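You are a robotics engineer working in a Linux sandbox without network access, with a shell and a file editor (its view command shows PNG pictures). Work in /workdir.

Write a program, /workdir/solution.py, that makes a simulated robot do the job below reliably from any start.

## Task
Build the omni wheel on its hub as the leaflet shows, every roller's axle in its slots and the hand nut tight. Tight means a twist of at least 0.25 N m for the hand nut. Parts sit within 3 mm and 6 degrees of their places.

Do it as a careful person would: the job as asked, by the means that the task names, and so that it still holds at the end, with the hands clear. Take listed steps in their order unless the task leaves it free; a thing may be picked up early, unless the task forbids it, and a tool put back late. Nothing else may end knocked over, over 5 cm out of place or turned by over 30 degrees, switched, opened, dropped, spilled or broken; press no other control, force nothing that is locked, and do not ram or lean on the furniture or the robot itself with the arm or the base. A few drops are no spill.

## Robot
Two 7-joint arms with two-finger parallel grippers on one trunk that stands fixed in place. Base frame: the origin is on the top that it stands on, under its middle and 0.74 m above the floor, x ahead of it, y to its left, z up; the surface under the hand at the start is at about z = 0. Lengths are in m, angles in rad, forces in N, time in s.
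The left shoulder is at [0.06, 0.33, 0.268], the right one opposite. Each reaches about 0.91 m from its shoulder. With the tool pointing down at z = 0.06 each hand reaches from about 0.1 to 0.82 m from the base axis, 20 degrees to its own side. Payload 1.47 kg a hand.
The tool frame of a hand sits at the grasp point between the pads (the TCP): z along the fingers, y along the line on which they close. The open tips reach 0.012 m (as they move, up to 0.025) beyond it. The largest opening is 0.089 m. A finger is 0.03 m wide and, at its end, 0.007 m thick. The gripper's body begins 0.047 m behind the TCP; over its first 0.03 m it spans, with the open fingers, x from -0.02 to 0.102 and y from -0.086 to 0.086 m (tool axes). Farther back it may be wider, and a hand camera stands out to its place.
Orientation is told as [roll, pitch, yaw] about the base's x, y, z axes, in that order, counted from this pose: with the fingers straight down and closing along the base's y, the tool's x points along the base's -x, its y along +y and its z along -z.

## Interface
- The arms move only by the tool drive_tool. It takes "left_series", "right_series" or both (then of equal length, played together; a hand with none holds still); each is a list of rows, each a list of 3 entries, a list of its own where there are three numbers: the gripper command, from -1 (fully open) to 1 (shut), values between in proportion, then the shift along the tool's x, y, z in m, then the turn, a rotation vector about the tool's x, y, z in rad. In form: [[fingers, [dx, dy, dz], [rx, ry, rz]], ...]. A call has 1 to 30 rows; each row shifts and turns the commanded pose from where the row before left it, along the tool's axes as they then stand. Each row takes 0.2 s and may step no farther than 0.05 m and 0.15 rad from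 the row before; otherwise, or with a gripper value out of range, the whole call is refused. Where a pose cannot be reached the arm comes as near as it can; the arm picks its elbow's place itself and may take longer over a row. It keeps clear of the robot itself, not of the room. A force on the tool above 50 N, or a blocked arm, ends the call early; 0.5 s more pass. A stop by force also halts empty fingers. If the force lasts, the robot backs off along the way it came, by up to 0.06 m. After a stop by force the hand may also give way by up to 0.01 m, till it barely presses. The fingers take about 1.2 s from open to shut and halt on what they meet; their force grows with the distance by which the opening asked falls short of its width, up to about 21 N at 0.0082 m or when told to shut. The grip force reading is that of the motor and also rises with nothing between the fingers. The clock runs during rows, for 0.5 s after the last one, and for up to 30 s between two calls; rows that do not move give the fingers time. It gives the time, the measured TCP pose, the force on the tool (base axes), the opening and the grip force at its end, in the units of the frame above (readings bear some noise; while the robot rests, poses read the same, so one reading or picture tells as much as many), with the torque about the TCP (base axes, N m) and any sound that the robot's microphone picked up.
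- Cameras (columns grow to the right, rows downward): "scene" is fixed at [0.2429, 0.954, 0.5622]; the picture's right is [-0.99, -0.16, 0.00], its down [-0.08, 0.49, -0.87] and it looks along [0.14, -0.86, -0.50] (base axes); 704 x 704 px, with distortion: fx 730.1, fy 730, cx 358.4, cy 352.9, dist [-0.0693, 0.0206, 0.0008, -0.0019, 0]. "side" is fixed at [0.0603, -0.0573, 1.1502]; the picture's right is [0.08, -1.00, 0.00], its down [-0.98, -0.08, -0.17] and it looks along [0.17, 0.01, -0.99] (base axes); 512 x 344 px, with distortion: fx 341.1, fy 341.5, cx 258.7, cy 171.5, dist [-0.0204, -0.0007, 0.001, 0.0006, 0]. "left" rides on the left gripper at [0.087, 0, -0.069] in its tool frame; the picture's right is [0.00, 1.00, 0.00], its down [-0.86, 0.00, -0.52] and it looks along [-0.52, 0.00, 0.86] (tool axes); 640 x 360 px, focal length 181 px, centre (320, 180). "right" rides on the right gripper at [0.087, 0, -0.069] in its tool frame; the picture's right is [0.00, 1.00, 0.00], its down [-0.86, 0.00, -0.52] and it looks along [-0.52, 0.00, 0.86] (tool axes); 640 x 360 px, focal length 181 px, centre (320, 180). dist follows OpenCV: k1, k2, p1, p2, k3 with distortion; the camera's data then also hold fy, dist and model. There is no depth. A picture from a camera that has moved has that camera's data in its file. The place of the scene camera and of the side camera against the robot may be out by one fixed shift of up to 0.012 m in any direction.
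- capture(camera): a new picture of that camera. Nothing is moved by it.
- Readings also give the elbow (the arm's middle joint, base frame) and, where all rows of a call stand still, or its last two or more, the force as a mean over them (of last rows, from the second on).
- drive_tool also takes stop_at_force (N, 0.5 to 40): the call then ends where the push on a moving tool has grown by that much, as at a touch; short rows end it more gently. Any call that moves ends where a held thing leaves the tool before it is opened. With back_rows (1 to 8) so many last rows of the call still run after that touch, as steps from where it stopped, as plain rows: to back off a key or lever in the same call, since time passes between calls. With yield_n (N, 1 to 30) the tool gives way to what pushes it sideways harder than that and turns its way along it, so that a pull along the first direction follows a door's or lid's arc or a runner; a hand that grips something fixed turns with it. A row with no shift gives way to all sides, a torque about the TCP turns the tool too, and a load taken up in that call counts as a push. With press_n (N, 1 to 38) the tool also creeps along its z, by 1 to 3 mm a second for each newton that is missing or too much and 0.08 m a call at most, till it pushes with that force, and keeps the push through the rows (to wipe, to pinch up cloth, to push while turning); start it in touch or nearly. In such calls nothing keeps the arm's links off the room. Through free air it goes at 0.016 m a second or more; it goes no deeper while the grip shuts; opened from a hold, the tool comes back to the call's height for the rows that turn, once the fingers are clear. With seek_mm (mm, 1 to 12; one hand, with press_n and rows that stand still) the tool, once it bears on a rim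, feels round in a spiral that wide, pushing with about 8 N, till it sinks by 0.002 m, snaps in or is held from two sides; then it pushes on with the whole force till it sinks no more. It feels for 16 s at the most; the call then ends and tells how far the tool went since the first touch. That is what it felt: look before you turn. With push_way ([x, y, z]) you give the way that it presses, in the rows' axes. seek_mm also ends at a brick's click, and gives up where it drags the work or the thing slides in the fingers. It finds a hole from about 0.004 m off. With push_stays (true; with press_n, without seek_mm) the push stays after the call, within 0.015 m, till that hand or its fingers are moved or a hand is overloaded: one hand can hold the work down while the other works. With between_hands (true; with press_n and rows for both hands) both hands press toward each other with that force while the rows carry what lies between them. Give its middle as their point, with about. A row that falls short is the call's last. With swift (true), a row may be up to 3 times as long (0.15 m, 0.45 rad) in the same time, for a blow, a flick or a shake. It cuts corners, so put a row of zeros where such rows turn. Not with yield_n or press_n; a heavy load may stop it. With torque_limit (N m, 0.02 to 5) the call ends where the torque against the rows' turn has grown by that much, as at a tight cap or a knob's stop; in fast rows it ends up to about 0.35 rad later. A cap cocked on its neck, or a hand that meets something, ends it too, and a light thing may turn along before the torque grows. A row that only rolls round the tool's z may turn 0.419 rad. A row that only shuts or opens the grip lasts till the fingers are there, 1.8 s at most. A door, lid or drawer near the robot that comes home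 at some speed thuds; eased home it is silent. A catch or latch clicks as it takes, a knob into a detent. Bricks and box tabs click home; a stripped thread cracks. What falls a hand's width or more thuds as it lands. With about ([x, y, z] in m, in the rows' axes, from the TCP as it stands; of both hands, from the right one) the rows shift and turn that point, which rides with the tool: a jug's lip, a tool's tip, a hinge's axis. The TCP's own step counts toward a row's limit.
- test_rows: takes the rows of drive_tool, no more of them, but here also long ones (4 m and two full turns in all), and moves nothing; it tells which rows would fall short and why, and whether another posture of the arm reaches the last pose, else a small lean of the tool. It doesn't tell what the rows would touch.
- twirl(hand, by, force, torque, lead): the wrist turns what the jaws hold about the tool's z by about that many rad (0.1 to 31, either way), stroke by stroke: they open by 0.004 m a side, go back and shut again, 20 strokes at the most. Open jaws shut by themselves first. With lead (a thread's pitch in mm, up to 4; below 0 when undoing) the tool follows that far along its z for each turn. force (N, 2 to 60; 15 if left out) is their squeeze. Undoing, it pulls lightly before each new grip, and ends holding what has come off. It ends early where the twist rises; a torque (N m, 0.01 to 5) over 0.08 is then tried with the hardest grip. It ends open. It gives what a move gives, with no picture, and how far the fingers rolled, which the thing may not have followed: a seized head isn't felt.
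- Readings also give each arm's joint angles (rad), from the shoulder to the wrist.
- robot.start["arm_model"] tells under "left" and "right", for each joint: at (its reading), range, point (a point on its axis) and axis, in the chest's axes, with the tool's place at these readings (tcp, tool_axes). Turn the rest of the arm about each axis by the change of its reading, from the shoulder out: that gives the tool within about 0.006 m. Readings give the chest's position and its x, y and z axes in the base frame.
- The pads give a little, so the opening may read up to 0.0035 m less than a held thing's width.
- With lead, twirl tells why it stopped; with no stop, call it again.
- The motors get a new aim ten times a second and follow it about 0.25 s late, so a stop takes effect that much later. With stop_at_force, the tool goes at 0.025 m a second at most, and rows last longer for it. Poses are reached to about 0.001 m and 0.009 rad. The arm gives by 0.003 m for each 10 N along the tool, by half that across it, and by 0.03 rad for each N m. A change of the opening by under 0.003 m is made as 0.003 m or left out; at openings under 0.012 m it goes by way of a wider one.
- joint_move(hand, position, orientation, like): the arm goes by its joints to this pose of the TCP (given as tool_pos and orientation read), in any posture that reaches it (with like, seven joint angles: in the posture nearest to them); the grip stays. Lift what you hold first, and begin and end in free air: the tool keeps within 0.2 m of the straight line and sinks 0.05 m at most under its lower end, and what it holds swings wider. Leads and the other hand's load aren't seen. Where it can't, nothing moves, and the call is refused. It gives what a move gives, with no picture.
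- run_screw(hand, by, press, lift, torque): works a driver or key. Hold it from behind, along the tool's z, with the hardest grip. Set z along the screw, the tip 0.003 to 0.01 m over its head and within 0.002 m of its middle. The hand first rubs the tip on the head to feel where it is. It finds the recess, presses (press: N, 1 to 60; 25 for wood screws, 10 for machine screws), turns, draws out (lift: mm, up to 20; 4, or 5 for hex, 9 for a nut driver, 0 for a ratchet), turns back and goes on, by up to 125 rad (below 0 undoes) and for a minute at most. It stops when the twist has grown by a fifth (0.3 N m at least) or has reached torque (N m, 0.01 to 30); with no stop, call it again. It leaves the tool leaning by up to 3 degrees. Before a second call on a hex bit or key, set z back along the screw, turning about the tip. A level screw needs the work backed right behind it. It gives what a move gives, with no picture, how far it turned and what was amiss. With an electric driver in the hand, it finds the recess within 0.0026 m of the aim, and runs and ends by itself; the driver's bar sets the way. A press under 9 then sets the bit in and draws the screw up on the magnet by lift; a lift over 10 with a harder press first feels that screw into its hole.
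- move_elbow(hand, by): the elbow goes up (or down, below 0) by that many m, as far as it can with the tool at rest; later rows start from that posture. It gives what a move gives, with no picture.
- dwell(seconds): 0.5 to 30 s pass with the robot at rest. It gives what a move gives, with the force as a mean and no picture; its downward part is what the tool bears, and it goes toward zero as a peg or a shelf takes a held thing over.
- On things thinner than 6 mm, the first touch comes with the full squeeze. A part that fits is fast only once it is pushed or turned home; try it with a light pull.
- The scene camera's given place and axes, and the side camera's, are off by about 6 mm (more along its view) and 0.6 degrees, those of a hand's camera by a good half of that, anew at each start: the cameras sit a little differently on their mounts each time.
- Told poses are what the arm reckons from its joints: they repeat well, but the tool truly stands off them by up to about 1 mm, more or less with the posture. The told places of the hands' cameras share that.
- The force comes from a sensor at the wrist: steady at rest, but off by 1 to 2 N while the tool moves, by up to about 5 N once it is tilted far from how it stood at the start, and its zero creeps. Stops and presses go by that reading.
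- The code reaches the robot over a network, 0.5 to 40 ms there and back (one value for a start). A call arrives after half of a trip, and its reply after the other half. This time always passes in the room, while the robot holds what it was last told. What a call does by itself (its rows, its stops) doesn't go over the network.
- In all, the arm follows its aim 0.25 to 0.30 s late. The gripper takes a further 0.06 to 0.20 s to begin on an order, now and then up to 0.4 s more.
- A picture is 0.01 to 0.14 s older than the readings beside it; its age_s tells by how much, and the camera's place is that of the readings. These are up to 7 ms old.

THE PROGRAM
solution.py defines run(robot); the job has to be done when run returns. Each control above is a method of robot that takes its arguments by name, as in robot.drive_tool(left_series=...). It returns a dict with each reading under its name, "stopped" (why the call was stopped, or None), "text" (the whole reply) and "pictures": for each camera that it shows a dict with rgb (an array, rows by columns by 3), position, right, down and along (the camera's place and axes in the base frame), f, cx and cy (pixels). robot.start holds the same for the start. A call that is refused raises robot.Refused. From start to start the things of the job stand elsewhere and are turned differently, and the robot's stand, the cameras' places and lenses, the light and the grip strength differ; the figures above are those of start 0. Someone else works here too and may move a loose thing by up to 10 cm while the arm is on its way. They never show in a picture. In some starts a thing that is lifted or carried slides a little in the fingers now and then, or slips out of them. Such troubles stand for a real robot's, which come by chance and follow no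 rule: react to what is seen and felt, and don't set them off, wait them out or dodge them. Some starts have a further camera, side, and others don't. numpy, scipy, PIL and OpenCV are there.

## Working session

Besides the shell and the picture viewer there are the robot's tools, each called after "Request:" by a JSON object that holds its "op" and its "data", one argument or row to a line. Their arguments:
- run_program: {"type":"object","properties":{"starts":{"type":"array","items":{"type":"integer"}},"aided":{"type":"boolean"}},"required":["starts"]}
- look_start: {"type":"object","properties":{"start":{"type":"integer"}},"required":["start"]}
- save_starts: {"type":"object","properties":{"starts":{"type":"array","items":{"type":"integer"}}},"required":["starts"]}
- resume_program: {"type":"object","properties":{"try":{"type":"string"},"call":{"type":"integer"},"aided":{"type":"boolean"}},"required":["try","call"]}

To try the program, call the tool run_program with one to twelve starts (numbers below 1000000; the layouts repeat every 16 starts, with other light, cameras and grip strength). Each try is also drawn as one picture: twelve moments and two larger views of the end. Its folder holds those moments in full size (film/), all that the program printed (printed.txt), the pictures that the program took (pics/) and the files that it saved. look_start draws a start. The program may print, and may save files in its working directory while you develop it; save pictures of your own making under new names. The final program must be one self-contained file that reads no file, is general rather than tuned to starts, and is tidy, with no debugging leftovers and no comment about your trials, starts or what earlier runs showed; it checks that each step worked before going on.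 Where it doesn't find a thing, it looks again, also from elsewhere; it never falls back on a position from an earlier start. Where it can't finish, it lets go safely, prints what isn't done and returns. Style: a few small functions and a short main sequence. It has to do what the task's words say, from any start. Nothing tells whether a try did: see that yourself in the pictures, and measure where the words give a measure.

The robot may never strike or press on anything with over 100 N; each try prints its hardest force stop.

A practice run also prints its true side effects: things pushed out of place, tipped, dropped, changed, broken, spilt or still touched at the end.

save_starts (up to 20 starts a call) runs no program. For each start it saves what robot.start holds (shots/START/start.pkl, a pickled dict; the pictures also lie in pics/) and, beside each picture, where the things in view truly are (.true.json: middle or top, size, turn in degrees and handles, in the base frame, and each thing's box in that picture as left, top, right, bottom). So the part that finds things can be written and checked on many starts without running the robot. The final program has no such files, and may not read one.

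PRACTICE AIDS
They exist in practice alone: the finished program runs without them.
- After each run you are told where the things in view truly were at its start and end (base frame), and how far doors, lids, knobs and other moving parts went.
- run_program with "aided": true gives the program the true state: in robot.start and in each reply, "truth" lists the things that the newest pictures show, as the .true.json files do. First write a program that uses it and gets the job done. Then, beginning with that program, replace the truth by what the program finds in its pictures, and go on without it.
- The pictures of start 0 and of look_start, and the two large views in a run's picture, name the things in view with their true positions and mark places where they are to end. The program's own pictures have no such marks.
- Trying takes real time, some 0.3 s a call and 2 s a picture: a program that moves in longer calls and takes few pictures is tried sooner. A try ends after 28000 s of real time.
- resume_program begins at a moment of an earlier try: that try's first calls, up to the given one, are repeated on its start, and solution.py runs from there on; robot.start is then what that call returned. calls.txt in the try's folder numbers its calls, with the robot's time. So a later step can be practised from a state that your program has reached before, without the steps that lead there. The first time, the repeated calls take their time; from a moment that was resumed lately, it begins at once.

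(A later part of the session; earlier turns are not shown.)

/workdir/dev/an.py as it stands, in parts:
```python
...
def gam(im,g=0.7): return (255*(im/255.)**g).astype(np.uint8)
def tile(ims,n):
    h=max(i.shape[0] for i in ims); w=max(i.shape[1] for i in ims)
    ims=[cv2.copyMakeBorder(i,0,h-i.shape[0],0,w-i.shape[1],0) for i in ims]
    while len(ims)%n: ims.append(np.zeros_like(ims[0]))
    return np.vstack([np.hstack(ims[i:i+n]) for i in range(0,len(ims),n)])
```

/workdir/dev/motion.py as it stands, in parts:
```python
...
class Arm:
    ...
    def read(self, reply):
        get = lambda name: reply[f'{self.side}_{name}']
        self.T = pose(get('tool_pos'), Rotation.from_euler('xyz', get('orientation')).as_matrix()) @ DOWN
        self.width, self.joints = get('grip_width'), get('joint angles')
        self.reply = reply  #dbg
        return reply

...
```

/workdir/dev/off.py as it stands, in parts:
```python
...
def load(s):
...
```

Request:
{"op": "run_program", "data": {
  "starts": [4,6,8,9,10,11,12,13,14,15]
}}

```text
start 4: the program ran to its end; ended at 1149 s after 885 calls; force stops 0; side effects: none; picture: runs/024_start4/film.png
truly, at the start (base frame, m): lower spider middle [0.182, 0.184, 0.005], turned -142.0 degrees; double spider middle [0.383, 0.226, 0.013], turned -20.0 degrees; top spider middle [0.371, 0.491, 0.008], turned -145.0 degrees; wheel roller middle [0.061, 0.094, 0.014], turned 31.0 degrees; wheel roller middle [0.357, -0.272, 0.022], turned 116.0 degrees; wheel roller middle [0.369, -0.06, 0.016], turned -3.0 degrees; wheel roller middle [0.197, -0.274, 0.014], turned 63.0 degrees; wheel roller middle [0.496, -0.294, 0.014], turned 51.0 degrees; wheel roller middle [0.321, -0.046, 0.014], turned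 -129.0 degrees; wheel roller middle [0.071, -0.076, 0.014], turned 73.0 degrees; wheel roller middle [0.368, 0.073, 0.014], turned -161.0 degrees; thick washer middle [0.116, 0.017, 0.005], turned 91.0 degrees; hand nut middle [0.453, 0.01, 0.009], turned 26.0 degrees; wheel hub middle [0.245, 0.05, 0.062], turned -90.0 degrees; wheel leaflet middle [0.631, 0.061, 0.133], turned -89.0 degrees; tennis ball middle [0.188, 0.378, 0.037], turned 66.0 degrees
truly, at the end (base frame, m): lower spider middle [0.245, 0.05, 0.04], turned 91.0 degrees; double spider middle [0.245, 0.05, 0.058], turned 1.0 degrees; top spider middle [0.245, 0.05, 0.078], turned 91.0 degrees; wheel roller middle [0.198, 0.049, 0.042], turned -179.0 degrees; wheel roller middle [0.213, 0.016, 0.068], turned -133.0 degrees; wheel roller middle [0.277, 0.084, 0.068], turned 47.0 degrees; wheel roller middle [0.21, 0.082, 0.068], turned 136.0 degrees; wheel roller middle [0.279, 0.017, 0.068], turned -85.0 degrees; wheel roller middle [0.244, 0.097, 0.042], turned -88.0 degrees; wheel roller middle [0.292, 0.051, 0.042], turned -178.0 degrees; thick washer middle [0.245, 0.049, 0.09], turned -172.0 degrees; hand nut middle [0.245, 0.05, 0.104], turned -15.0 degrees; tennis ball middle [0.188, 0.378, 0.037], turned 66.0 degrees; small green dish middle [0.188, 0.378, 0.01], turned -114.0 degrees
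swing refused (181.7 182.8 190.0 y-51) [ 0.53  1.34  0.19  5.37 -0.    0.    0.  ]
lower spider: right hand out of reach, approached as far as the arm can
roller: it was not found
roller: it was not found
roller: it was not found
roller: it was not found
roller: it was not found
roller: it was not found
washer: it is not where it was
washer: it is not where it was
The wheel is built.

start 6: the program ran to its end; ended at 721 s after 486 calls; force stops 0; side effects: none; picture: runs/024_start6/film.png
truly, at the start (base frame, m): lower spider middle [0.059, 0.147, 0.005], turned 43.0 degrees; double spider middle [0.411, 0.277, 0.013], turned -165.0 degrees; top spider middle [0.372, 0.509, 0.008], turned 164.0 degrees; wheel roller middle [0.175, -0.034, 0.014], turned -6.0 degrees; wheel roller middle [0.467, 0.133, 0.014], turned -153.0 degrees; wheel roller middle [0.303, -0.134, 0.018], turned 77.0 degrees; wheel roller middle [0.263, -0.267, 0.015], turned -32.0 degrees; wheel roller middle [0.447, -0.121, 0.014], turned 71.0 degrees; wheel roller middle [0.357, 0.039, 0.014], turned 138.0 degrees; wheel roller middle [0.488, -0.013, 0.014], turned -37.0 degrees; wheel roller middle [0.152, 0.031, 0.014], turned -96.0 degrees; thick washer middle [0.357, 0.162, 0.005], turned -7.0 degrees; hand nut middle [0.254, 0.019, 0.009], turned -61.0 degrees; wheel hub middle [0.245, 0.1, 0.062], turned -90.0 degrees; wheel leaflet middle [0.648, 0.142, 0.133], turned -86.0 degrees
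truly, at the end (base frame, m): lower spider middle [0.245, 0.1, 0.04], turned 1.0 degrees; double spider middle [0.245, 0.1, 0.058], turned -179.0 degrees; top spider middle [0.245, 0.1, 0.078], turned 91.0 degrees; wheel roller middle [0.198, 0.099, 0.042], turned -178.0 degrees; wheel roller middle [0.278, 0.134, 0.068], turned -133.0 degrees; wheel roller middle [0.211, 0.132, 0.068], turned -44.0 degrees; wheel roller middle [0.279, 0.067, 0.068], turned -43.0 degrees; wheel roller middle [0.246, 0.053, 0.042], turned -88.0 degrees; wheel roller middle [0.213, 0.066, 0.068], turned 46.0 degrees; wheel roller middle [0.292, 0.101, 0.042], turned 1.0 degrees; thick washer middle [0.246, 0.1, 0.09], turned 56.0 degrees; hand nut middle [0.245, 0.1, 0.104], turned -137.0 degrees; tennis ball middle [0.128, 0.444, 0.037], turned 82.0 degrees; small green dish middle [0.128, 0.444, 0.01], turned -98.0 degrees
The wheel is built.

start 8: the program ran to its end; ended at 831 s after 579 calls; force stops 0; side effects: none; picture: runs/024_start8/film.png
truly, at the start (base frame, m): lower spider middle [0.409, 0.147, 0.005], turned -10.0 degrees; double spider middle [0.432, 0.307, 0.013], turned -84.0 degrees; top spider middle [0.438, 0.47, 0.008], turned 5.0 degrees; wheel roller middle [0.287, 0.265, 0.014], turned 53.0 degrees; wheel roller middle [0.242, -0.352, 0.014], turned -156.0 degrees; wheel roller middle [0.344, -0.32, 0.014], turned -144.0 degrees; wheel roller middle [0.375, 0.029, 0.014], turned 127.0 degrees; wheel roller middle [0.402, 0.098, 0.015], turned 98.0 degrees; wheel roller middle [0.186, -0.041, 0.014], turned -99.0 degrees; wheel roller middle [0.452, -0.22, 0.014], turned 91.0 degrees; wheel roller middle [0.229, -0.265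, 0.014], turned -133.0 degrees; thick washer middle [0.098, -0.053, 0.005], turned -28.0 degrees; hand nut middle [0.465, -0.156, 0.009], turned -75.0 degrees; wheel hub middle [0.245, 0.1, 0.062], turned -90.0 degrees; tennis ball middle [0.219, 0.381, 0.037], turned 61.0 degrees; wheel leaflet middle [0.638, 0.047, 0.133], turned -85.0 degrees
truly, at the end (base frame, m): lower spider middle [0.245, 0.1, 0.04], turned -88.0 degrees; double spider middle [0.245, 0.1, 0.058], turned -89.0 degrees; top spider middle [0.245, 0.1, 0.078], turned -89.0 degrees; wheel roller middle [0.246, 0.053, 0.042], turned -88.0 degrees; wheel roller middle [0.211, 0.132, 0.068], turned -44.0 degrees; wheel roller middle [0.277, 0.134, 0.068], turned -134.0 degrees; wheel roller middle [0.243, 0.147, 0.042], turned -89.0 degrees; wheel roller middle [0.198, 0.099, 0.042], turned -178.0 degrees; wheel roller middle [0.212, 0.066, 0.068], turned 46.0 degrees; wheel roller middle [0.292, 0.101, 0.042], turned 2.0 degrees; wheel roller middle [0.278, 0.068, 0.068], turned 136.0 degrees; thick washer middle [0.244, 0.1, 0.09], turned 122.0 degrees; hand nut middle [0.245, 0.1, 0.104], turned -137.0 degrees; tennis ball middle [0.219, 0.381, 0.037], turned 61.0 degrees; small green dish middle [0.219, 0.381, 0.01], turned -119.0 degrees
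lower spider: stopped in row 6 (left hand): the held thing left the tool; the commanded pose is now the measured one
roller: stopped in row 4 (right hand): the held thing left the tool; the commanded pose is now the measured one
The wheel is built.

start 9: the program ran to its end; ended at 726 s after 500 calls; force stops 0; side effects: none; picture: runs/024_start9/film.png
truly, at the start (base frame, m): lower spider middle [0.24, 0.16, 0.005], turned 3.0 degrees; double spider middle [0.417, 0.243, 0.013], turned -59.0 degrees; top spider middle [0.416, 0.475, 0.008], turned -160.0 degrees; wheel roller middle [0.142, -0.253, 0.014], turned -147.0 degrees; wheel roller middle [0.479, 0.107, 0.014], turned 98.0 degrees; wheel roller middle [0.555, -0.241, 0.014], turned 102.0 degrees; wheel roller middle [0.545, -0.151, 0.014], turned -132.0 degrees; wheel roller middle [0.433, 0.022, 0.014], turned 55.0 degrees; wheel roller middle [0.143, -0.052, 0.014], turned -41.0 degrees; wheel roller middle [0.254, -0.048, 0.014], turned -135.0 degrees; wheel roller middle [0.544, 0.034, 0.014], turned 92.0 degrees; thick washer middle [0.19, 0.046, 0.005], turned 132.0 degrees; hand nut middle [0.306, -0.38, 0.009], turned -47.0 degrees; wheel leaflet middle [0.698, 0.023, 0.133], turned -89.0 degrees; wheel hub middle [0.295, 0.05, 0.062], turned -90.0 degrees
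truly, at the end (base frame, m): lower spider middle [0.295, 0.05, 0.04], turned 1.0 degrees; double spider middle [0.295, 0.05, 0.058], turned -89.0 degrees; top spider middle [0.295, 0.05, 0.078], turned 91.0 degrees; wheel roller middle [0.262, 0.016, 0.068], turned -134.0 degrees; wheel roller middle [0.294, 0.097, 0.042], turned -89.0 degrees; wheel roller middle [0.327, 0.084, 0.068], turned -134.0 degrees; wheel roller middle [0.329, 0.017, 0.068], turned 136.0 degrees; wheel roller middle [0.261, 0.082, 0.068], turned 136.0 degrees; wheel roller middle [0.296, 0.003, 0.042], turned -89.0 degrees; wheel roller middle [0.342, 0.051, 0.042], turned -178.0 degrees; wheel roller middle [0.248, 0.048, 0.042], turned 2.0 degrees; thick washer middle [0.294, 0.05, 0.09], turned -76.0 degrees; hand nut middle [0.295, 0.05, 0.104], turned 162.0 degrees; tennis ball middle [0.253, 0.349, 0.037], turned 60.0 degrees; small green dish middle [0.253, 0.349, 0.01], turned -120.0 degrees
roller: the fingers missed it
The wheel is built.

start 10: the program ran to its end; ended at 781 s after 533 calls; force stops 0; side effects: none; picture: runs/024_start10/film.png
truly, at the start (base frame, m): lower spider middle [0.192, 0.171, 0.005], turned -100.0 degrees; double spider middle [0.443, 0.123, 0.013], turned -103.0 degrees; top spider middle [0.412, 0.411, 0.008], turned 161.0 degrees; wheel roller middle [0.231, -0.056, 0.014], turned 99.0 degrees; wheel roller middle [0.17, 0.012, 0.014], turned -58.0 degrees; wheel roller middle [0.408, -0.4, 0.014], turned -82.0 degrees; wheel roller middle [0.314, -0.353, 0.014], turned -150.0 degrees; wheel roller middle [0.218, -0.128, 0.014], turned 77.0 degrees; wheel roller middle [0.444, 0.0, 0.014], turned -92.0 degrees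; wheel roller middle [0.544, -0.181, 0.014], turned 153.0 degrees; wheel roller middle [0.145, -0.193, 0.014], turned 29.0 degrees; thick washer middle [0.314, 0.131, 0.005], turned -84.0 degrees; hand nut middle [0.52, -0.017, 0.009], turned 36.0 degrees; wheel hub middle [0.295, 0.05, 0.062], turned -90.0 degrees; wheel leaflet middle [0.696, 0.049, 0.133], turned -89.0 degrees
truly, at the end (base frame, m): lower spider middle [0.295, 0.05, 0.04], turned 92.0 degrees; double spider middle [0.295, 0.05, 0.058], turned -88.0 degrees; top spider middle [0.295, 0.05, 0.078], turned 91.0 degrees; wheel roller middle [0.329, 0.018, 0.068], turned 137.0 degrees; wheel roller middle [0.342, 0.051, 0.042], turned 1.0 degrees; wheel roller middle [0.294, 0.097, 0.042], turned 92.0 degrees; wheel roller middle [0.248, 0.049, 0.042], turned 2.0 degrees; wheel roller middle [0.262, 0.016, 0.068], turned -133.0 degrees; wheel roller middle [0.261, 0.082, 0.068], turned 137.0 degrees; wheel roller middle [0.296, 0.003, 0.042], turned 92.0 degrees; wheel roller middle [0.327, 0.084, 0.068], turned 47.0 degrees; thick washer middle [0.295, 0.05, 0.09], turned -178.0 degrees; hand nut middle [0.295, 0.05, 0.104], turned 42.0 degrees; tennis ball middle [0.225, 0.404, 0.037], turned 58.0 degrees; small green dish middle [0.225, 0.404, 0.01], turned -122.0 degrees
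roller: it does not enter its window
The wheel is built.

start 11: the program ran to its end; ended at 493 s after 438 calls; force stops 0; side effects: none; picture: runs/024_start11/film.png
truly, at the start (base frame, m): lower spider middle [0.17, 0.048, 0.005], turned -116.0 degrees; double spider middle [0.454, 0.126, 0.013], turned 67.0 degrees; top spider middle [0.504, 0.328, 0.008], turned 103.0 degrees; wheel roller middle [0.163, -0.03, 0.014], turned -101.0 degrees; wheel roller middle [0.172, -0.234, 0.014], turned -90.0 degrees; wheel roller middle [0.383, -0.126, 0.015], turned -64.0 degrees; wheel roller middle [0.227, -0.475, 0.014], turned 9.0 degrees; wheel roller middle [0.154, -0.09, 0.014], turned 120.0 degrees; wheel roller middle [0.431, -0.457, 0.014], turned -85.0 degrees; wheel roller middle [0.471, -0.167, 0.014], turned -12.0 degrees; wheel roller middle [0.413, -0.013, 0.014], turned 161.0 degrees; thick washer middle [0.511, -0.038, 0.005], turned -127.0 degrees; hand nut middle [0.498, -0.31, 0.009], turned -103.0 degrees; wheel leaflet middle [0.687, -0.108, 0.133], turned -85.0 degrees; wheel hub middle [0.295, -0.05, 0.062], turned -90.0 degrees
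truly, at the end (base frame, m): lower spider middle [0.295, -0.048, 0.083], turned 180.0 degrees; double spider middle [0.454, 0.126, 0.013], turned 67.0 degrees; top spider middle [0.504, 0.328, 0.008], turned 103.0 degrees; wheel roller middle [0.163, -0.03, 0.014], turned -101.0 degrees; wheel roller middle [0.172, -0.234, 0.014], turned -90.0 degrees; wheel roller middle [0.383, -0.126, 0.015], turned -64.0 degrees; wheel roller middle [0.227, -0.475, 0.014], turned 9.0 degrees; wheel roller middle [0.154, -0.09, 0.014], turned 120.0 degrees; wheel roller middle [0.431, -0.457, 0.014], turned -85.0 degrees; wheel roller middle [0.471, -0.167, 0.014], turned -12.0 degrees; wheel roller middle [0.413, -0.013, 0.014], turned 161.0 degrees; thick washer middle [0.511, -0.038, 0.005], turned -127.0 degrees; hand nut middle [0.498, -0.31, 0.009], turned -103.0 degrees
lower spider: stopped in row 12 (left hand): the held thing left the tool; the commanded pose is now the measured one
lower spider: it was not found
lower spider: it was not found
lower spider: it was not found
lower spider: it was not found
lower spider: it was not found
lower spider: it was not found
lower spider: it was not found
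lower spider: it was not found
lower spider: it was not found
Not finished: the lower spider could not be fitted. Left to fit: lower spider, roller, roller, roller, roller, double spider, roller, roller, roller,

start 12: the program ran to its end; ended at 703 s after 472 calls; force stops 0; side effects: none; picture: runs/024_start12/film.png
truly, at the start (base frame, m): lower spider middle [0.123, 0.188, 0.005], turned 122.0 degrees; double spider middle [0.414, 0.319, 0.013], turned -86.0 degrees; top spider middle [0.455, 0.492, 0.008], turned 123.0 degrees; wheel roller middle [0.293, 0.278, 0.014], turned 62.0 degrees; wheel roller middle [0.536, 0.054, 0.014], turned 153.0 degrees; wheel roller middle [0.502, -0.043, 0.014], turned -131.0 degrees; wheel roller middle [0.58, -0.117, 0.014], turned 124.0 degrees; wheel roller middle [0.237, -0.278, 0.014], turned 1.0 degrees; wheel roller middle [0.238, 0.036, 0.014], turned 89.0 degrees; wheel roller middle [0.492, -0.167, 0.014], turned 58.0 degrees; wheel roller middle [0.439, 0.072, 0.014], turned 48.0 degrees; thick washer middle [0.5, 0.14, 0.005], turned -88.0 degrees; hand nut middle [0.433, 0.161, 0.009], turned 68.0 degrees; wheel hub middle [0.295, 0.15, 0.062], turned -90.0 degrees; wheel leaflet middle [0.703, 0.191, 0.133], turned -92.0 degrees; tennis ball middle [0.159, 0.446, 0.037], turned 92.0 degrees
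truly, at the end (base frame, m): lower spider middle [0.295, 0.15, 0.04], turned 91.0 degrees; double spider middle [0.295, 0.15, 0.058], turned -90.0 degrees; top spider middle [0.295, 0.15, 0.078], turned 0.0 degrees; wheel roller middle [0.328, 0.117, 0.068], turned -45.0 degrees; wheel roller middle [0.248, 0.15, 0.042], turned 1.0 degrees; wheel roller middle [0.342, 0.151, 0.042], turned -179.0 degrees; wheel roller middle [0.262, 0.117, 0.068], turned 45.0 degrees; wheel roller middle [0.261, 0.183, 0.068], turned 135.0 degrees; wheel roller middle [0.295, 0.103, 0.042], turned 90.0 degrees; wheel roller middle [0.328, 0.183, 0.068], turned 45.0 degrees; wheel roller middle [0.295, 0.197, 0.042], turned 91.0 degrees; thick washer middle [0.295, 0.15, 0.09], turned 49.0 degrees; hand nut middle [0.295, 0.15, 0.104], turned 47.0 degrees; tennis ball middle [0.159, 0.446, 0.037], turned 92.0 degrees; small green dish middle [0.159, 0.446, 0.01], turned -88.0 degrees
The wheel is built.

start 13: the program ran to its end; ended at 690 s after 457 calls; force stops 0; side effects: none; picture: runs/024_start13/film.png
truly, at the start (base frame, m): lower spider middle [0.151, 0.147, 0.005], turned 24.0 degrees; double spider middle [0.485, 0.089, 0.013], turned -148.0 degrees; top spider middle [0.409, 0.285, 0.008], turned 88.0 degrees; wheel roller middle [0.337, 0.074, 0.014], turned -4.0 degrees; wheel roller middle [0.509, -0.303, 0.014], turned 82.0 degrees; wheel roller middle [0.425, -0.06, 0.014], turned -32.0 degrees; wheel roller middle [0.165, -0.154, 0.014], turned -30.0 degrees; wheel roller middle [0.269, -0.287, 0.015], turned -80.0 degrees; wheel roller middle [0.233, -0.15, 0.014], turned 171.0 degrees; wheel roller middle [0.3, -0.512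, 0.014], turned 122.0 degrees; wheel roller middle [0.346, -0.285, 0.018], turned 104.0 degrees; thick washer middle [0.206, -0.029, 0.005], turned 80.0 degrees; hand nut middle [0.286, 0.16, 0.009], turned -7.0 degrees; wheel hub middle [0.295, -0.05, 0.062], turned -90.0 degrees; wheel leaflet middle [0.695, -0.022, 0.133], turned -87.0 degrees; tennis ball middle [0.215, 0.289, 0.037], turned 97.0 degrees
truly, at the end (base frame, m): lower spider middle [0.295, -0.05, 0.04], turned -91.0 degrees; double spider middle [0.295, -0.05, 0.058], turned -91.0 degrees; top spider middle [0.295, -0.05, 0.078], turned -1.0 degrees; wheel roller middle [0.342, -0.05, 0.042], turned -1.0 degrees; wheel roller middle [0.248, -0.049, 0.042], turned 179.0 degrees; wheel roller middle [0.295, -0.003, 0.042], turned 89.0 degrees; wheel roller middle [0.329, -0.017, 0.068], turned 44.0 degrees; wheel roller middle [0.261, -0.083, 0.068], turned -136.0 degrees; wheel roller middle [0.327, -0.083, 0.068], turned -46.0 degrees; wheel roller middle [0.294, -0.097, 0.042], turned 89.0 degrees; wheel roller middle [0.262, -0.016, 0.068], turned -46.0 degrees; thick washer middle [0.295, -0.05, 0.09], turned -129.0 degrees; hand nut middle [0.295, -0.05, 0.104], turned -10.0 degrees; tennis ball middle [0.215, 0.289, 0.037], turned 97.0 degrees; small green dish middle [0.215, 0.289, 0.01], turned -83.0 degrees
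The wheel is built.

start 14: the program ran to its end; ended at 731 s after 564 calls; force stops 0; side effects: none; picture: runs/024_start14/film.png
truly, at the start (base frame, m): lower spider middle [0.284, 0.244, 0.005], turned 16.0 degrees; double spider middle [0.459, 0.248, 0.013], turned -103.0 degrees; top spider middle [0.455, 0.441, 0.008], turned -36.0 degrees; wheel roller middle [0.29, -0.007, 0.015], turned -19.0 degrees; wheel roller middle [0.156, 0.088, 0.014], turned -95.0 degrees; wheel roller middle [0.223, -0.112, 0.014], turned -71.0 degrees; wheel roller middle [0.363, -0.022, 0.018], turned 77.0 degrees; wheel roller middle [0.474, 0.114, 0.014], turned 162.0 degrees; wheel roller middle [0.505, -0.078, 0.014], turned 103.0 degrees; wheel roller middle [0.123, -0.229, 0.014], turned -5.0 degrees; wheel roller middle [0.463, -0.21, 0.014], turned -10.0 degrees; thick washer middle [0.502, 0.037, 0.005], turned 101.0 degrees; hand nut middle [0.393, 0.054, 0.009], turned 154.0 degrees; wheel hub middle [0.295, 0.1, 0.062], turned -90.0 degrees; wheel leaflet middle [0.676, 0.063, 0.133], turned -88.0 degrees
truly, at the end (base frame, m): lower spider middle [0.295, 0.1, 0.04], turned 1.0 degrees; double spider middle [0.295, 0.1, 0.058], turned -179.0 degrees; top spider middle [0.295, 0.1, 0.078], turned -89.0 degrees; wheel roller middle [0.342, 0.101, 0.042], turned 1.0 degrees; wheel roller middle [0.328, 0.134, 0.068], turned 47.0 degrees; wheel roller middle [0.294, 0.147, 0.042], turned 91.0 degrees; wheel roller middle [0.329, 0.068, 0.068], turned -44.0 degrees; wheel roller middle [0.248, 0.099, 0.042], turned 1.0 degrees; wheel roller middle [0.296, 0.053, 0.042], turned 91.0 degrees; wheel roller middle [0.261, 0.132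, 0.068], turned 136.0 degrees; wheel roller middle [0.263, 0.066, 0.068], turned -134.0 degrees; thick washer middle [0.295, 0.1, 0.09], turned -105.0 degrees; hand nut middle [0.295, 0.1, 0.104], turned 42.0 degrees; tennis ball middle [0.188, 0.436, 0.037], turned 76.0 degrees; small green dish middle [0.188, 0.436, 0.01], turned -104.0 degrees
roller: left hand out of reach, approached as far as the arm can
The wheel is built.

start 15: the program ran to its end; ended at 721 s after 507 calls; force stops 0; side effects: none; picture: runs/024_start15/film.png
truly, at the start (base frame, m): lower spider middle [0.153, 0.195, 0.005], turned -142.0 degrees; double spider middle [0.428, 0.239, 0.013], turned 159.0 degrees; top spider middle [0.405, 0.42, 0.008], turned 148.0 degrees; wheel roller middle [0.567, -0.236, 0.014], turned 130.0 degrees; wheel roller middle [0.368, -0.023, 0.014], turned 19.0 degrees; wheel roller middle [0.119, -0.091, 0.014], turned -140.0 degrees; wheel roller middle [0.179, -0.007, 0.014], turned 84.0 degrees; wheel roller middle [0.448, -0.049, 0.014], turned 15.0 degrees; wheel roller middle [0.202, -0.222, 0.014], turned 156.0 degrees; wheel roller middle [0.295, -0.377, 0.014], turned -48.0 degrees; wheel roller middle [0.314, -0.125, 0.018], turned -72.0 degrees; thick washer middle [0.554, 0.096, 0.005], turned 120.0 degrees; hand nut middle [0.384, 0.081, 0.009], turned -114.0 degrees; wheel hub middle [0.295, 0.05, 0.062], turned -90.0 degrees; wheel leaflet middle [0.703, 0.068, 0.133], turned -91.0 degrees
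truly, at the end (base frame, m): lower spider middle [0.295, 0.05, 0.04], turned 91.0 degrees; double spider middle [0.295, 0.05, 0.058], turned 91.0 degrees; top spider middle [0.295, 0.05, 0.078], turned 1.0 degrees; wheel roller middle [0.296, 0.003, 0.042], turned 91.0 degrees; wheel roller middle [0.329, 0.018, 0.068], turned -43.0 degrees; wheel roller middle [0.294, 0.097, 0.042], turned -89.0 degrees; wheel roller middle [0.342, 0.051, 0.042], turned -179.0 degrees; wheel roller middle [0.248, 0.049, 0.042], turned -179.0 degrees; wheel roller middle [0.263, 0.016, 0.068], turned 47.0 degrees; wheel roller middle [0.327, 0.084, 0.068], turned 46.0 degrees; wheel roller middle [0.261, 0.083, 0.068], turned -44.0 degrees; thick washer middle [0.296, 0.05, 0.09], turned -95.0 degrees; hand nut middle [0.295, 0.05, 0.104], turned 103.0 degrees; tennis ball middle [0.197, 0.411, 0.037], turned 72.0 degrees; small green dish middle [0.197, 0.411, 0.01], turned -108.0 degrees
The wheel is built.
```

```bash
cd /workdir; grep -n '^find roller\|^find washer\|^roller\|^washer\|^PLAN' runs/024_start4/log.txt | sed 's/  */ /g; s/np.float64//g' | cut -c1-260
```

```text
9:find roller [(0.81, '(367.4 71.7 14.5 y109)'), (0.81, '(70.3 -76.9 14.5 y164)'), (0.78, '(60.5 92.9 14.5 y122)'), (0.75, '(196.0 -276.5 14.5 y152)'), (0.68, '(321.1 -46.7 14.5 y141)'), (0.64, '(494.9 -295.1 13.6 y141)'), (0.62, '(367.6 -60.7 14.8 y88)'), (0.
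11:find washer [(0.66, '(115.4 16.4 -0.0 y2)'), (0.11, '(71.0 -379.3 -0.0 y3)')]
17:PLAN lower spider right 3.3 (181.7 182.8 -0.0 y129) [ 0. 0. -0.02 0. 0. 0. ] 0.058 0.072 seat (245.0 49.3 36.2 y0) [ 0.53 1.34 0.02 5.37 -0. 0. 0. ] [ 0.42 1.12 0.06 1.12 -0. 0. 0. ] 71.7
25:find roller [(0.8, '(367.4 71.7 14.5 y110)'), (0.79, '(70.3 -76.9 14.5 y164)'), (0.78, '(60.6 92.8 14.5 y122)'), (0.78, '(196.2 -276.5 14.5 y152)'), (0.69, '(321.0 -46.8 14.5 y141)'), (0.68, '(495.8 -295.8 14.5 y142)'), (0.59, '(367.8 -60.7 14.7 y88)'), (0.
27:find washer [(0.68, '(115.6 16.3 0.0 y3)'), (0.11, '(68.3 -379.6 -0.0 y-0)')]
33:PLAN lower spider left 3.6 (181.7 182.8 -0.0 y129) [ 0. 0. -0.03 0. -0.15 0. ] 0.058 0.072 seat (245.2 49.3 36.2 y0) [ 0.19 -0.88 0.03 3.13 0.12 0.09 -0. ] [ 0.33 -1. 0.06 1. 0. -0.15 0. ] 158.1
45:PLAN roller left 2.4 (367.4 71.7 14.5 y110) [ 0. 0. -0.02 0. 0. -1.57] 0.058 0.072 seat (292.3 49.4 42.2 y90) [ 0.4 -0.7 0.03 4.18 -0. 0. 0. ] [ 0.36 -0.88 0.06 4.02 -0. 0. 0. ] 192.1
58:PLAN roller left 2.6 (70.3 -76.9 14.5 y-16) [ 0. 0. -0.02 0. 0. -1.57] 0.058 0.072 seat (245.1 96.4 42.2 y-180) [ 0.41 -1.55 0.03 2.84 -0. -0. 0. ] [ 0.3 -0.9 0.06 5.61 -0. 0. 0. ] 223.0
71:PLAN roller left 2.6 (60.6 92.8 14.5 y122) [ 0. 0. -0.02 0. 0. -1.57] 0.058 0.072 seat (198.1 49.3 42.2 y-90) [ 0.24 -1.58 0.03 5.28 0.08 -0.13 0. ] [ 0.31 -1.11 0.06 1.12 -0. 0. 0. ] 256.6
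84:PLAN roller right 2.9 (495.8 -295.8 14.5 y142) [ 0. 0. -0.02 0. 0. -1.57] 0.058 0.072 seat (245.2 2.2 42.2 y0) [ 0.44 0.08 0.03 2.32 -0. -0. 0. ] [ 0.38 1.06 0.06 5.77 -0. 0. 0. ] 131.9
97:PLAN double spider right 2.4 (382.2 225.0 0.0 y70) [ 0. 0. -0.04 0. 0. -0.79] 0.058 0.072 seat (245.0 49.3 45.2 y90) [ 0.64 1.04 0.04 5.31 -0. 0. 0. ] [ 0.42 1.12 0.08 5.04 -0. 0. 0. ] 325.7
108:PLAN roller right 3.9 (196.2 -276.5 14.5 y152) [-0. 0.01 -0.02 0. 0. -1.57] 0.058 0.072 seat (211.7 82.6 68.2 y-135) [ 0.15 0.38 0.03 2.43 -0.4 0.21 0. ] [ 0.44 1.2 0.08 1.99 -0. 0. 0. ] 351.3
121:PLAN roller right 7.4 (321.0 -46.8 14.5 y141) [ 0. 0. -0.02 0. 0. 0. ] 0.029 0.043 spot (380.0 60.0 14.5 y0) [ 0.39 0.83 0.03 4.65 0. 0. -0. ] [ 0.5 0.88 0.03 0.88 0. -0. 0. ] 382.7
130:PLAN roller right 2.4 (380.0 60.0 14.5 y0) [ 0. 0. -0.02 0. 0. -1.57] 0.058 0.072 seat (278.4 16.0 68.2 y45) [ 0.5 0.88 0.03 5.6 0. -0. 0. ] [ 0.41 1.01 0.08 4.93 -0. 0. 0. ] 411.1
142:PLAN roller right 7.8 (367.8 -60.7 14.7 y88) [ 0. 0. -0.02 0. 0. 0. ] 0.029 0.043 spot (380.0 60.0 14.5 y0) [ 0.41 0.73 0.03 5.47 -0.24 -0.02 0. ] [ 0.5 0.88 0.03 0.88 0. -0. 0. ] 444.2
149:PLAN roller right 2.4 (380.0 60.0 14.5 y0) [ 0. 0. -0.02 0. 0. -1.57] 0.058 0.072 seat (278.3 82.6 68.2 y135) [ 0.5 0.88 0.03 5.6 0. -0. 0. ] [ 0.47 1.08 0.08 3.44 -0. 0. 0. ] 471.4
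158:roller: it was not found
160:find roller [(0.17, '(347.5 -272.2 14.9 y56)'), (0.13, '(14.8 33.2 14.5 y168)')]
162:find washer [(0.64, '(115.5 16.2 0.0 y1)'), (0.17, '(237.9 109.6 -0.0 y10)')]
163:roller: it was not found
165:find roller [(0.2, '(351.3 -269.5 17.8 y46)'), (0.16, '(273.8 -7.6 26.2 y29)')]
167:find washer [(0.84, '(115.5 16.5 0.0 y1)'), (0.15, '(658.4 507.1 -0.0 y2)')]
168:roller: it was not found
170:find roller [(0.23, '(351.3 -270.1 14.5 y26)'), (0.14, '(215.8 108.0 14.5 y134)')]
172:find washer [(0.57, '(115.6 16.4 0.0 y-5)'), (0.17, '(657.2 315.2 -0.0 y1)')]
173:roller: it was not found
175:find roller [(0.19, '(350.4 -268.4 14.5 y29)'), (0.12, '(3.4 26.1 14.5 y80)')]
177:find washer [(0.65, '(115.5 16.3 0.0 y1)'), (0.17, '(237.4 111.5 -0.0 y-0)')]
178:roller: it was not found
180:find roller [(0.22, '(351.9 -269.5 18.1 y47)'), (0.15, '(274.7 -7.2 25.7 y29)')]
182:find washer [(0.83, '(115.5 16.5 -0.0 y-1)'), (0.15, '(658.5 510.9 0.0 y4)')]
183:roller: it was not found
185:find roller [(0.29, '(352.6 -271.6 17.3 y41)'), (0.14, '(217.0 103.1 14.5 y5)')]
187:find washer [(0.56, '(115.7 16.3 0.0 y0)'), (0.19, '(656.4 315.1 -0.0 y6)')]
191:PLAN roller right 8.7 (352.6 -271.6 17.3 y-139) [-0. -0. -0.02 -0.04 0.15 0.52] 0.04 0.054 spot (380.0 60.0 14.5 y0) [ 0.3 0.2 0.04 3.17 -0.12 0.19 0. ] [ 0.5 0.88 0.03 1.4 0.07 0.13 -0. ] 741.2
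196:PLAN roller right 7.5 (356.7 -273.2 21.7 y-155) [ 0. 0. -0.02 0. 0. 0. ] 0.029 0.043 spot (380.0 60.0 14.5 y0) [ 0.3 0.19 0.04 2.89 0.02 0.05 -0. ] [ 0.5 0.88 0.03 0.88 0. -0. 0. ] 749.0
205:PLAN roller left 2.9 (380.0 60.0 14.5 y0) [ 0. 0. -0.02 0. 0. -1.57] 0.058 0.072 seat (211.8 15.9 68.2 y-45) [ 0.42 -0.7 0.03 2.27 0. -0. 0. ] [ 0.35 -1.12 0.08 1.91 -0. 0. 0. ] 726.0
218:PLAN top spider left 2.4 (370.8 490.4 0.0 y125) [ 0. 0. -0.03 0. 0. 0. ] 0.043 0.057 seat (245.2 49.3 71.2 y0) [ 0.35 0.48 0.03 1.71 0. -0. 0. ] [ 0.34 -0.99 0.1 0.99 -0. 0. 0. ] 805.2
230:PLAN washer left 2.4 (115.7 16.3 0.0 y30) [ 0. 0. -0.03 0. 0. 0. ] 0.036 0.05 seat (245.2 49.3 86.2 y150) [ 0.32 -1.4 0.03 1.92 -0. -0. 0. ] [ 0.34 -0.99 0.11 3.61 -0. 0. 0. ] 835.1
234:find washer [(0.12, '(5.0 14.8 0.0 y2)'), (0.08, '(247.5 -71.3 0.0 y-3)')]
235:washer: it is not where it was
237:find washer [(0.54, '(115.4 16.4 -0.0 y2)'), (0.1, '(577.0 -618.0 0.0 y1)')]
242:PLAN washer right 2.4 (115.4 16.4 -0.0 y32) [ 0. 0. -0.03 0. 0. 0. ] 0.036 0.05 seat (245.0 49.3 86.2 y150) [ 0.35 1.41 0.03 0.86 -0. -0. 0. ] [ 0.42 1.12 0.11 4.78 -0. 0. 0. ] 880.9
246:find washer [(0.12, '(8.4 10.3 -0.0 y1)'), (0.07, '(234.5 -87.0 0.0 y-8)')]
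247:washer: it is not where it was
249:find washer [(0.78, '(115.5 16.6 -0.0 y-0)'), (0.17, '(658.9 511.0 0.0 y5)')]
252:PLAN washer left 2.4 (115.5 16.6 -0.0 y60) [ 0. 0. -0.03 0. 0. 0. ] 0.036 0.05 seat (245.2 49.3 86.2 y150) [ 0.32 -1.4 0.03 2.44 -0. -0. 0. ] [ 0.34 -0.99 0.11 3.61 -0. 0. 0. ] 927.4
263:PLAN hand nut left 2.4 (452.5 8.3 0.0 y25) [ 0. 0. -0.03 0. 0. -1.05] 0.035 0.049 seat (245.2 49.3 95.2 y0) [ 0.51 -0.69 0.03 2.18 -0. -0. 0. ] [ 0.34 -0.99 0.12 2.04 -0. 0. 0. ] 953.2
```

View /workdir/runs/024_start4/film.png

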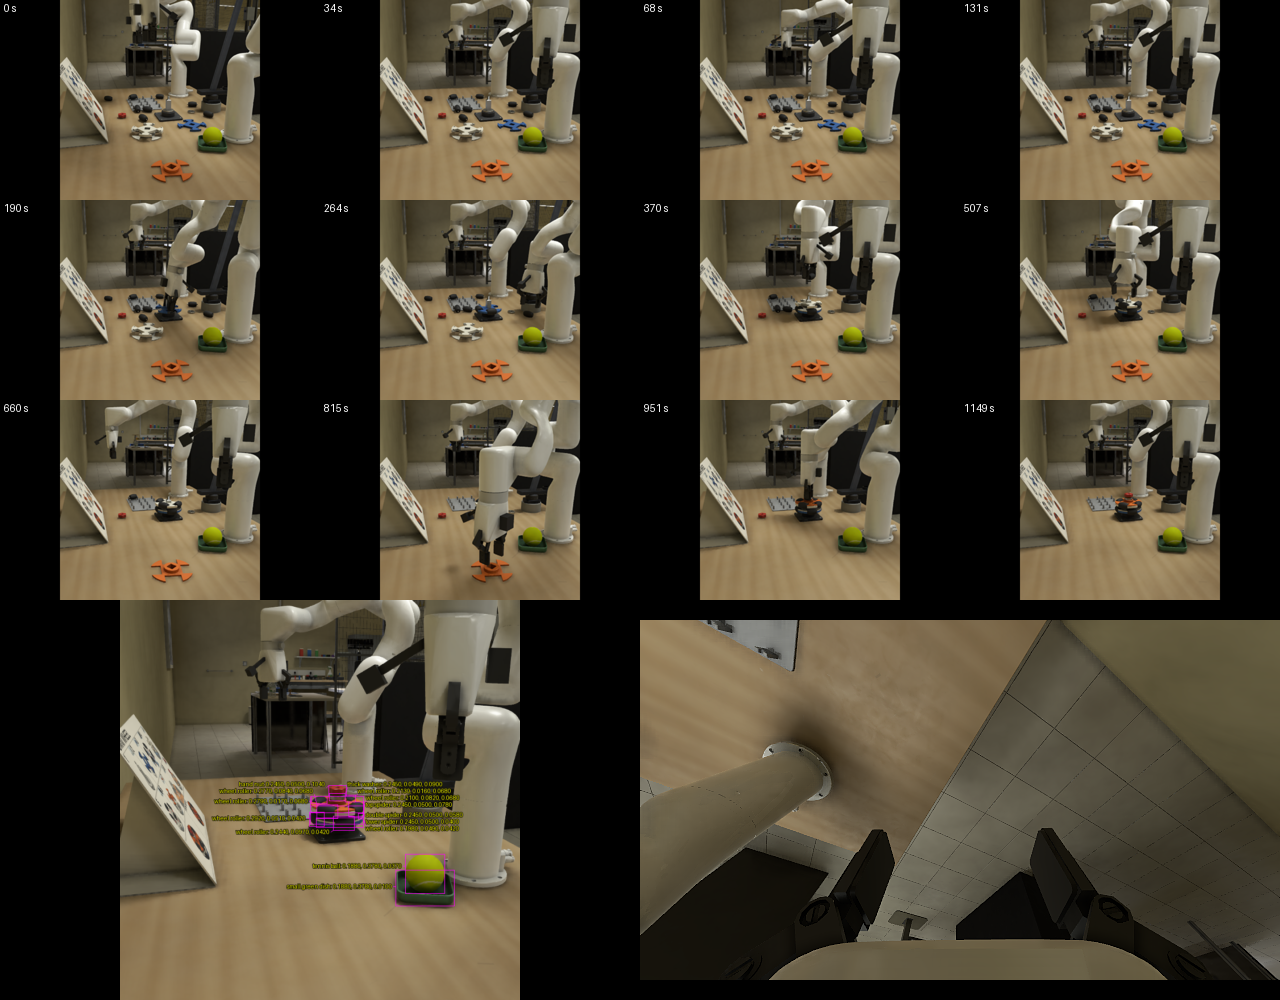

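```bash
cd /workdir; ls runs/024_start4/ov | tr '\n' ' '; sed -n '191,204p;230,236p' runs/024_start4/log.txt | grep -v '^test' | sed 's/  */ /g' | cut -c1-200; python - <<'E'
import glob,cv2,numpy as np
exec(open('/workdir/dev/an.py').read())
fs=sorted(glob.glob('/workdir/runs/024_start4/ov/*lost.jpg'))
fs=[f for f in sorted(glob.glob('/workdir/runs/024_start4/ov/*.jpg')) if 'lost' in f or 46<=int(f.split('/')[-1][:3])<=49]
print(fs)
im=tile([cv2.imread(f) for f in fs[:8]],4); cv2.imwrite('/workdir/v/a.png',cv2.resize(im,None,fx=.65,fy=.65,interpolation=cv2.INTER_AREA))
E
```

```text
001_again.jpg 001_again.pkl 002_again.jpg 002_again.pkl 003_again.jpg 003_again.pkl 004_held.jpg 004_held.pkl 005_again.jpg 005_again.pkl 006_again.jpg 006_again.pkl 007_held.jpg 007_held.pkl 008_spider.jpg 008_spider.pkl 009_check.jpg 009_check.pkl 010_again.jpg 010_again.pkl 011_again.jpg 011_again.pkl 012_held.jpg 012_held.pkl 013_spider.jpg 013_spider.pkl 014_check.jpg 014_check.pkl 015_again.jpg 015_again.pkl 016_again.jpg 016_again.pkl 017_held.jpg 017_held.pkl 018_spider.jpg 018_spider.pkl 019_check.jpg 019_check.pkl 020_again.jpg 020_again.pkl 021_again.jpg 021_again.pkl 022_held.jpg 022_held.pkl 023_spider.jpg 023_spider.pkl 024_check.jpg 024_check.pkl 025_again.jpg 025_again.pkl 026_again.jpg 026_again.pkl 027_held.jpg 027_held.pkl 028_again.jpg 028_again.pkl 029_again.jpg 029_again.pkl 030_held.jpg 030_held.pkl 031_spider.jpg 031_spider.pkl 032_check.jpg 032_check.pkl 033_again.jpg 033_again.pkl 034_again.jpg 034_again.pkl 035_again.jpg 035_again.pkl 036_again.jpg 036_again.pkl 037_held.jpg 037_held.pkl 038_spider.jpg 038_spider.pkl 039_check.jpg 039_check.pkl 040_again.jpg 040_again.pkl 041_again.jpg 041_again.pkl 042_again.jpg 042_again.pkl 043_again.jpg 043_again.pkl 044_held.jpg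 044_held.pkl 045_spider.jpg 045_spider.pkl 046_check.jpg 046_check.pkl 047_again.jpg 047_again.pkl 048_again.jpg 048_again.pkl 049_again.jpg 049_again.pkl 050_again.jpg 050_again.pkl 051_again.jpg 051_again.pkl 052_held.jpg 052_held.pkl 053_spider.jpg 053_spider.pkl 054_check.jpg 054_check.pkl 055_again.jpg 055_again.pkl 056_again.jpg 056_again.pkl 057_held.jpg 057_held.pkl 058_again.jpg 058_again.pkl 059_lost.jpg 059_lost.pkl 060_again.jpg 060_again.pkl 061_lost.jpg 061_lost.pkl 062_again.jpg 062_again.pkl 063_again.jpg 063_again.pkl 064_held.jpg 064_held.pkl 065_again.jpg 065_again.pkl 066_again.jpg 066_again.pkl 067_held.jpg 067_held.pkl 068_nut.jpg 068_nut.pkl 069_nut.jpg 069_nut.pkl 070_nut.jpg 070_nut.pkl 071_nut.jpg 071_nut.pkl PLAN roller right 8.7 (352.6 -271.6 17.3 y-139) [-0. -0. -0.02 -0.04 0.15 0.52] 0.04 0.054 spot (380.0 60.0 14.5 y0) [ 0.3 0.2 0.04 3.17 -0.12 0.19 0. ] [ 0.5 0.88 0.03 1.4 0.07 0.13 -0. ] 741.2
again (356.7 -273.2 21.7 y-155) [ -0.45 3.31 5.23 -129.39 349.36 -214.8 ] 0.8262
PLAN roller right 7.5 (356.7 -273.2 21.7 y-155) [ 0. 0. -0.02 0. 0. 0. ] 0.029 0.043 spot (380.0 60.0 14.5 y0) [ 0.3 0.19 0.04 2.89 0.02 0.05 -0. ] [ 0.5 0.88 0.03 0.88 0. -0. 0. ] 749.0
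again (356.8 -273.3 21.7 y-155) [-0.06 0.13 0.01 0.09 -0.11 2.92] 0.8316
again (356.2 -273.0 21.7 y-155) [ 0.36 -0.52 -0.03 -0.18 0.22 -5.78] 0.7844
grasp 0.029 0.0288 (357.0 -273.1 41.3 y25) [-0.09 0.3 0.83]
stopped stopped in row 12 (right hand): the force on the tool changed by as much as was asked; the commanded pose now (380.1 60.4 33.0 y180) [0.0, -1.0, 0.5] 0.0288
PLAN washer left 2.4 (115.7 16.3 0.0 y30) [ 0. 0. -0.03 0. 0. 0. ] 0.036 0.05 seat (245.2 49.3 86.2 y150) [ 0.32 -1.4 0.03 1.92 -0. -0. 0. ] [ 0.34 -0.99 0.11 3.61 -0. 0. 0. ] 835.1
again (116.2 16.8 -0.0 y31) [ 0.66 0.11 -0. -0. 0. 14.84] 1.0
again (116.2 16.8 -0.0 y32) [-0.01 0.02 -0. -0. 0. 22.81] 0.0392
find washer [(0.12, '(5.0 14.8 0.0 y2)'), (0.08, '(247.5 -71.3 0.0 y-3)')]
washer: it is not where it was
find hand nut [(0.86, '(452.6 8.4 -0.0 y26)')]
['/workdir/runs/024_start4/ov/046_check.jpg', '/workdir/runs/024_start4/ov/047_again.jpg', '/workdir/runs/024_start4/ov/048_again.jpg', '/workdir/runs/024_start4/ov/049_again.jpg', '/workdir/runs/024_start4/ov/059_lost.jpg', '/workdir/runs/024_start4/ov/061_lost.jpg']
```

View /workdir/v/a.png

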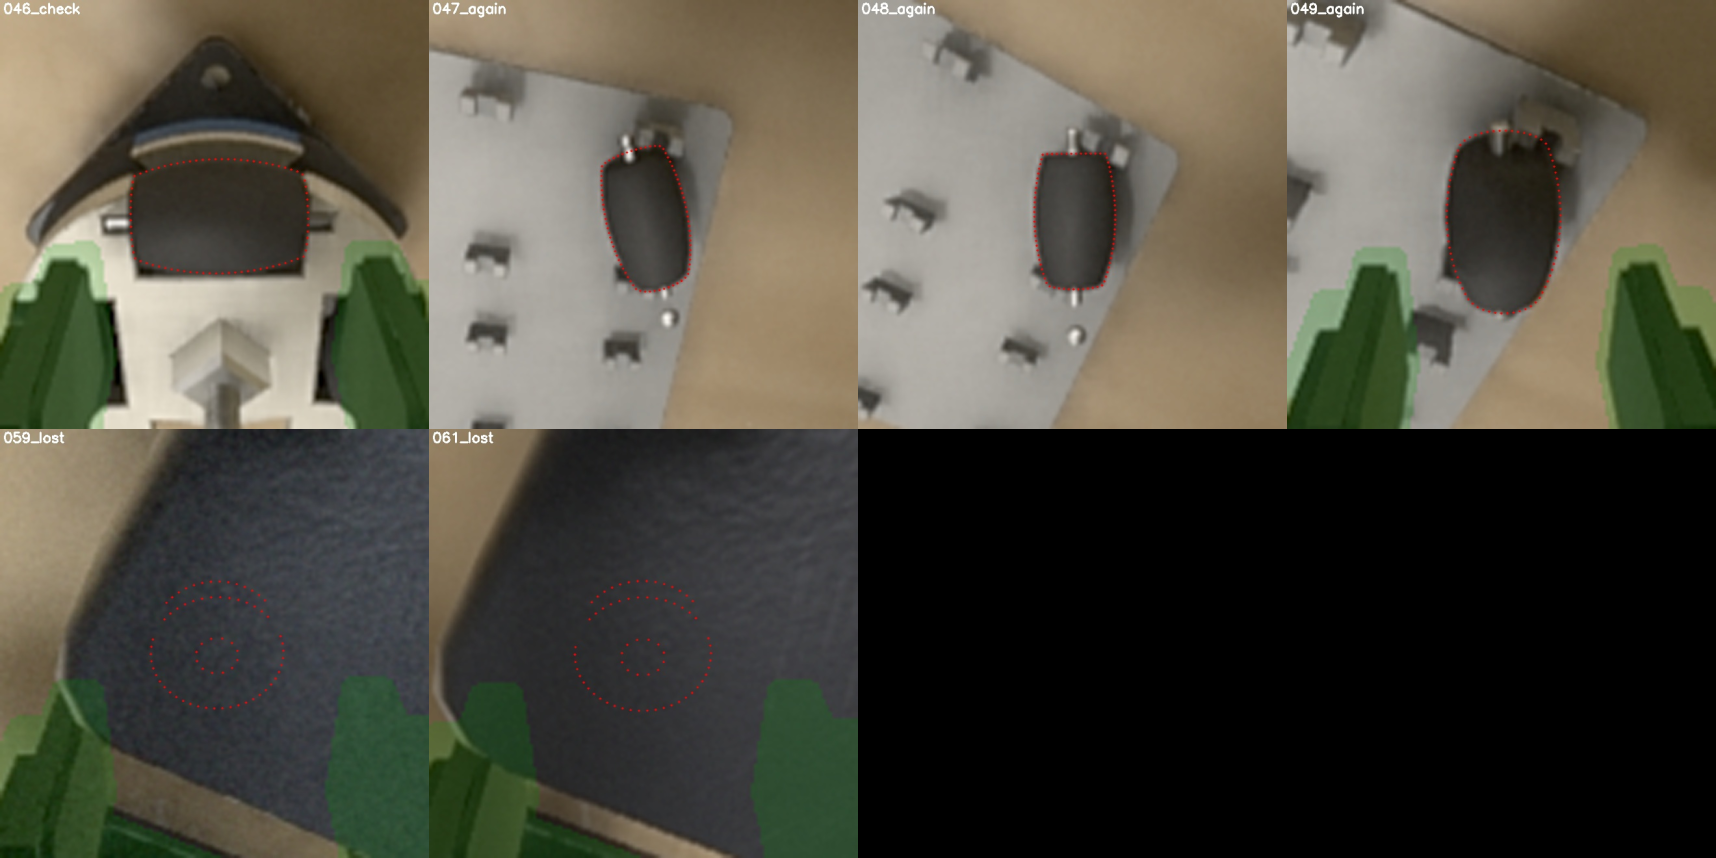

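```bash
cd /workdir; python - <<'E'
import glob,cv2,numpy as np,pickle,os
exec(open('/workdir/dev/an.py').read())
for s in range(16): print(s, os.path.exists(f'shots/{s}/pics/000_side.png') or [f for f in os.listdir(f'shots/{s}/pics') if f.endswith('png')])
ims=[cv2.imread(glob.glob(f'shots/{s}/pics/*scene.png')[0]) for s in (4,6)]
d=pickle.load(open('runs/024_start4/ov/059_lost.pkl','rb')); e=pickle.load(open('runs/024_start4/ov/058_again.pkl','rb'))
print(d['told'][:3,3],d['tool'][:3,3])
a=np.vstack([d['rgb'][...,::-1],e['rgb'][...,::-1]])[:704]
cv2.imwrite('v/a.png',gam(np.hstack(ims+[a])))
E
```

```text
0 True
1 True
2 True
3 True
4 True
5 True
6 True
7 True
8 True
9 True
10 True
11 True
12 True
13 True
14 True
15 True
[ 0.0407 -0.0286  0.135 ] [0.1155 0.0168 0.0665]
```

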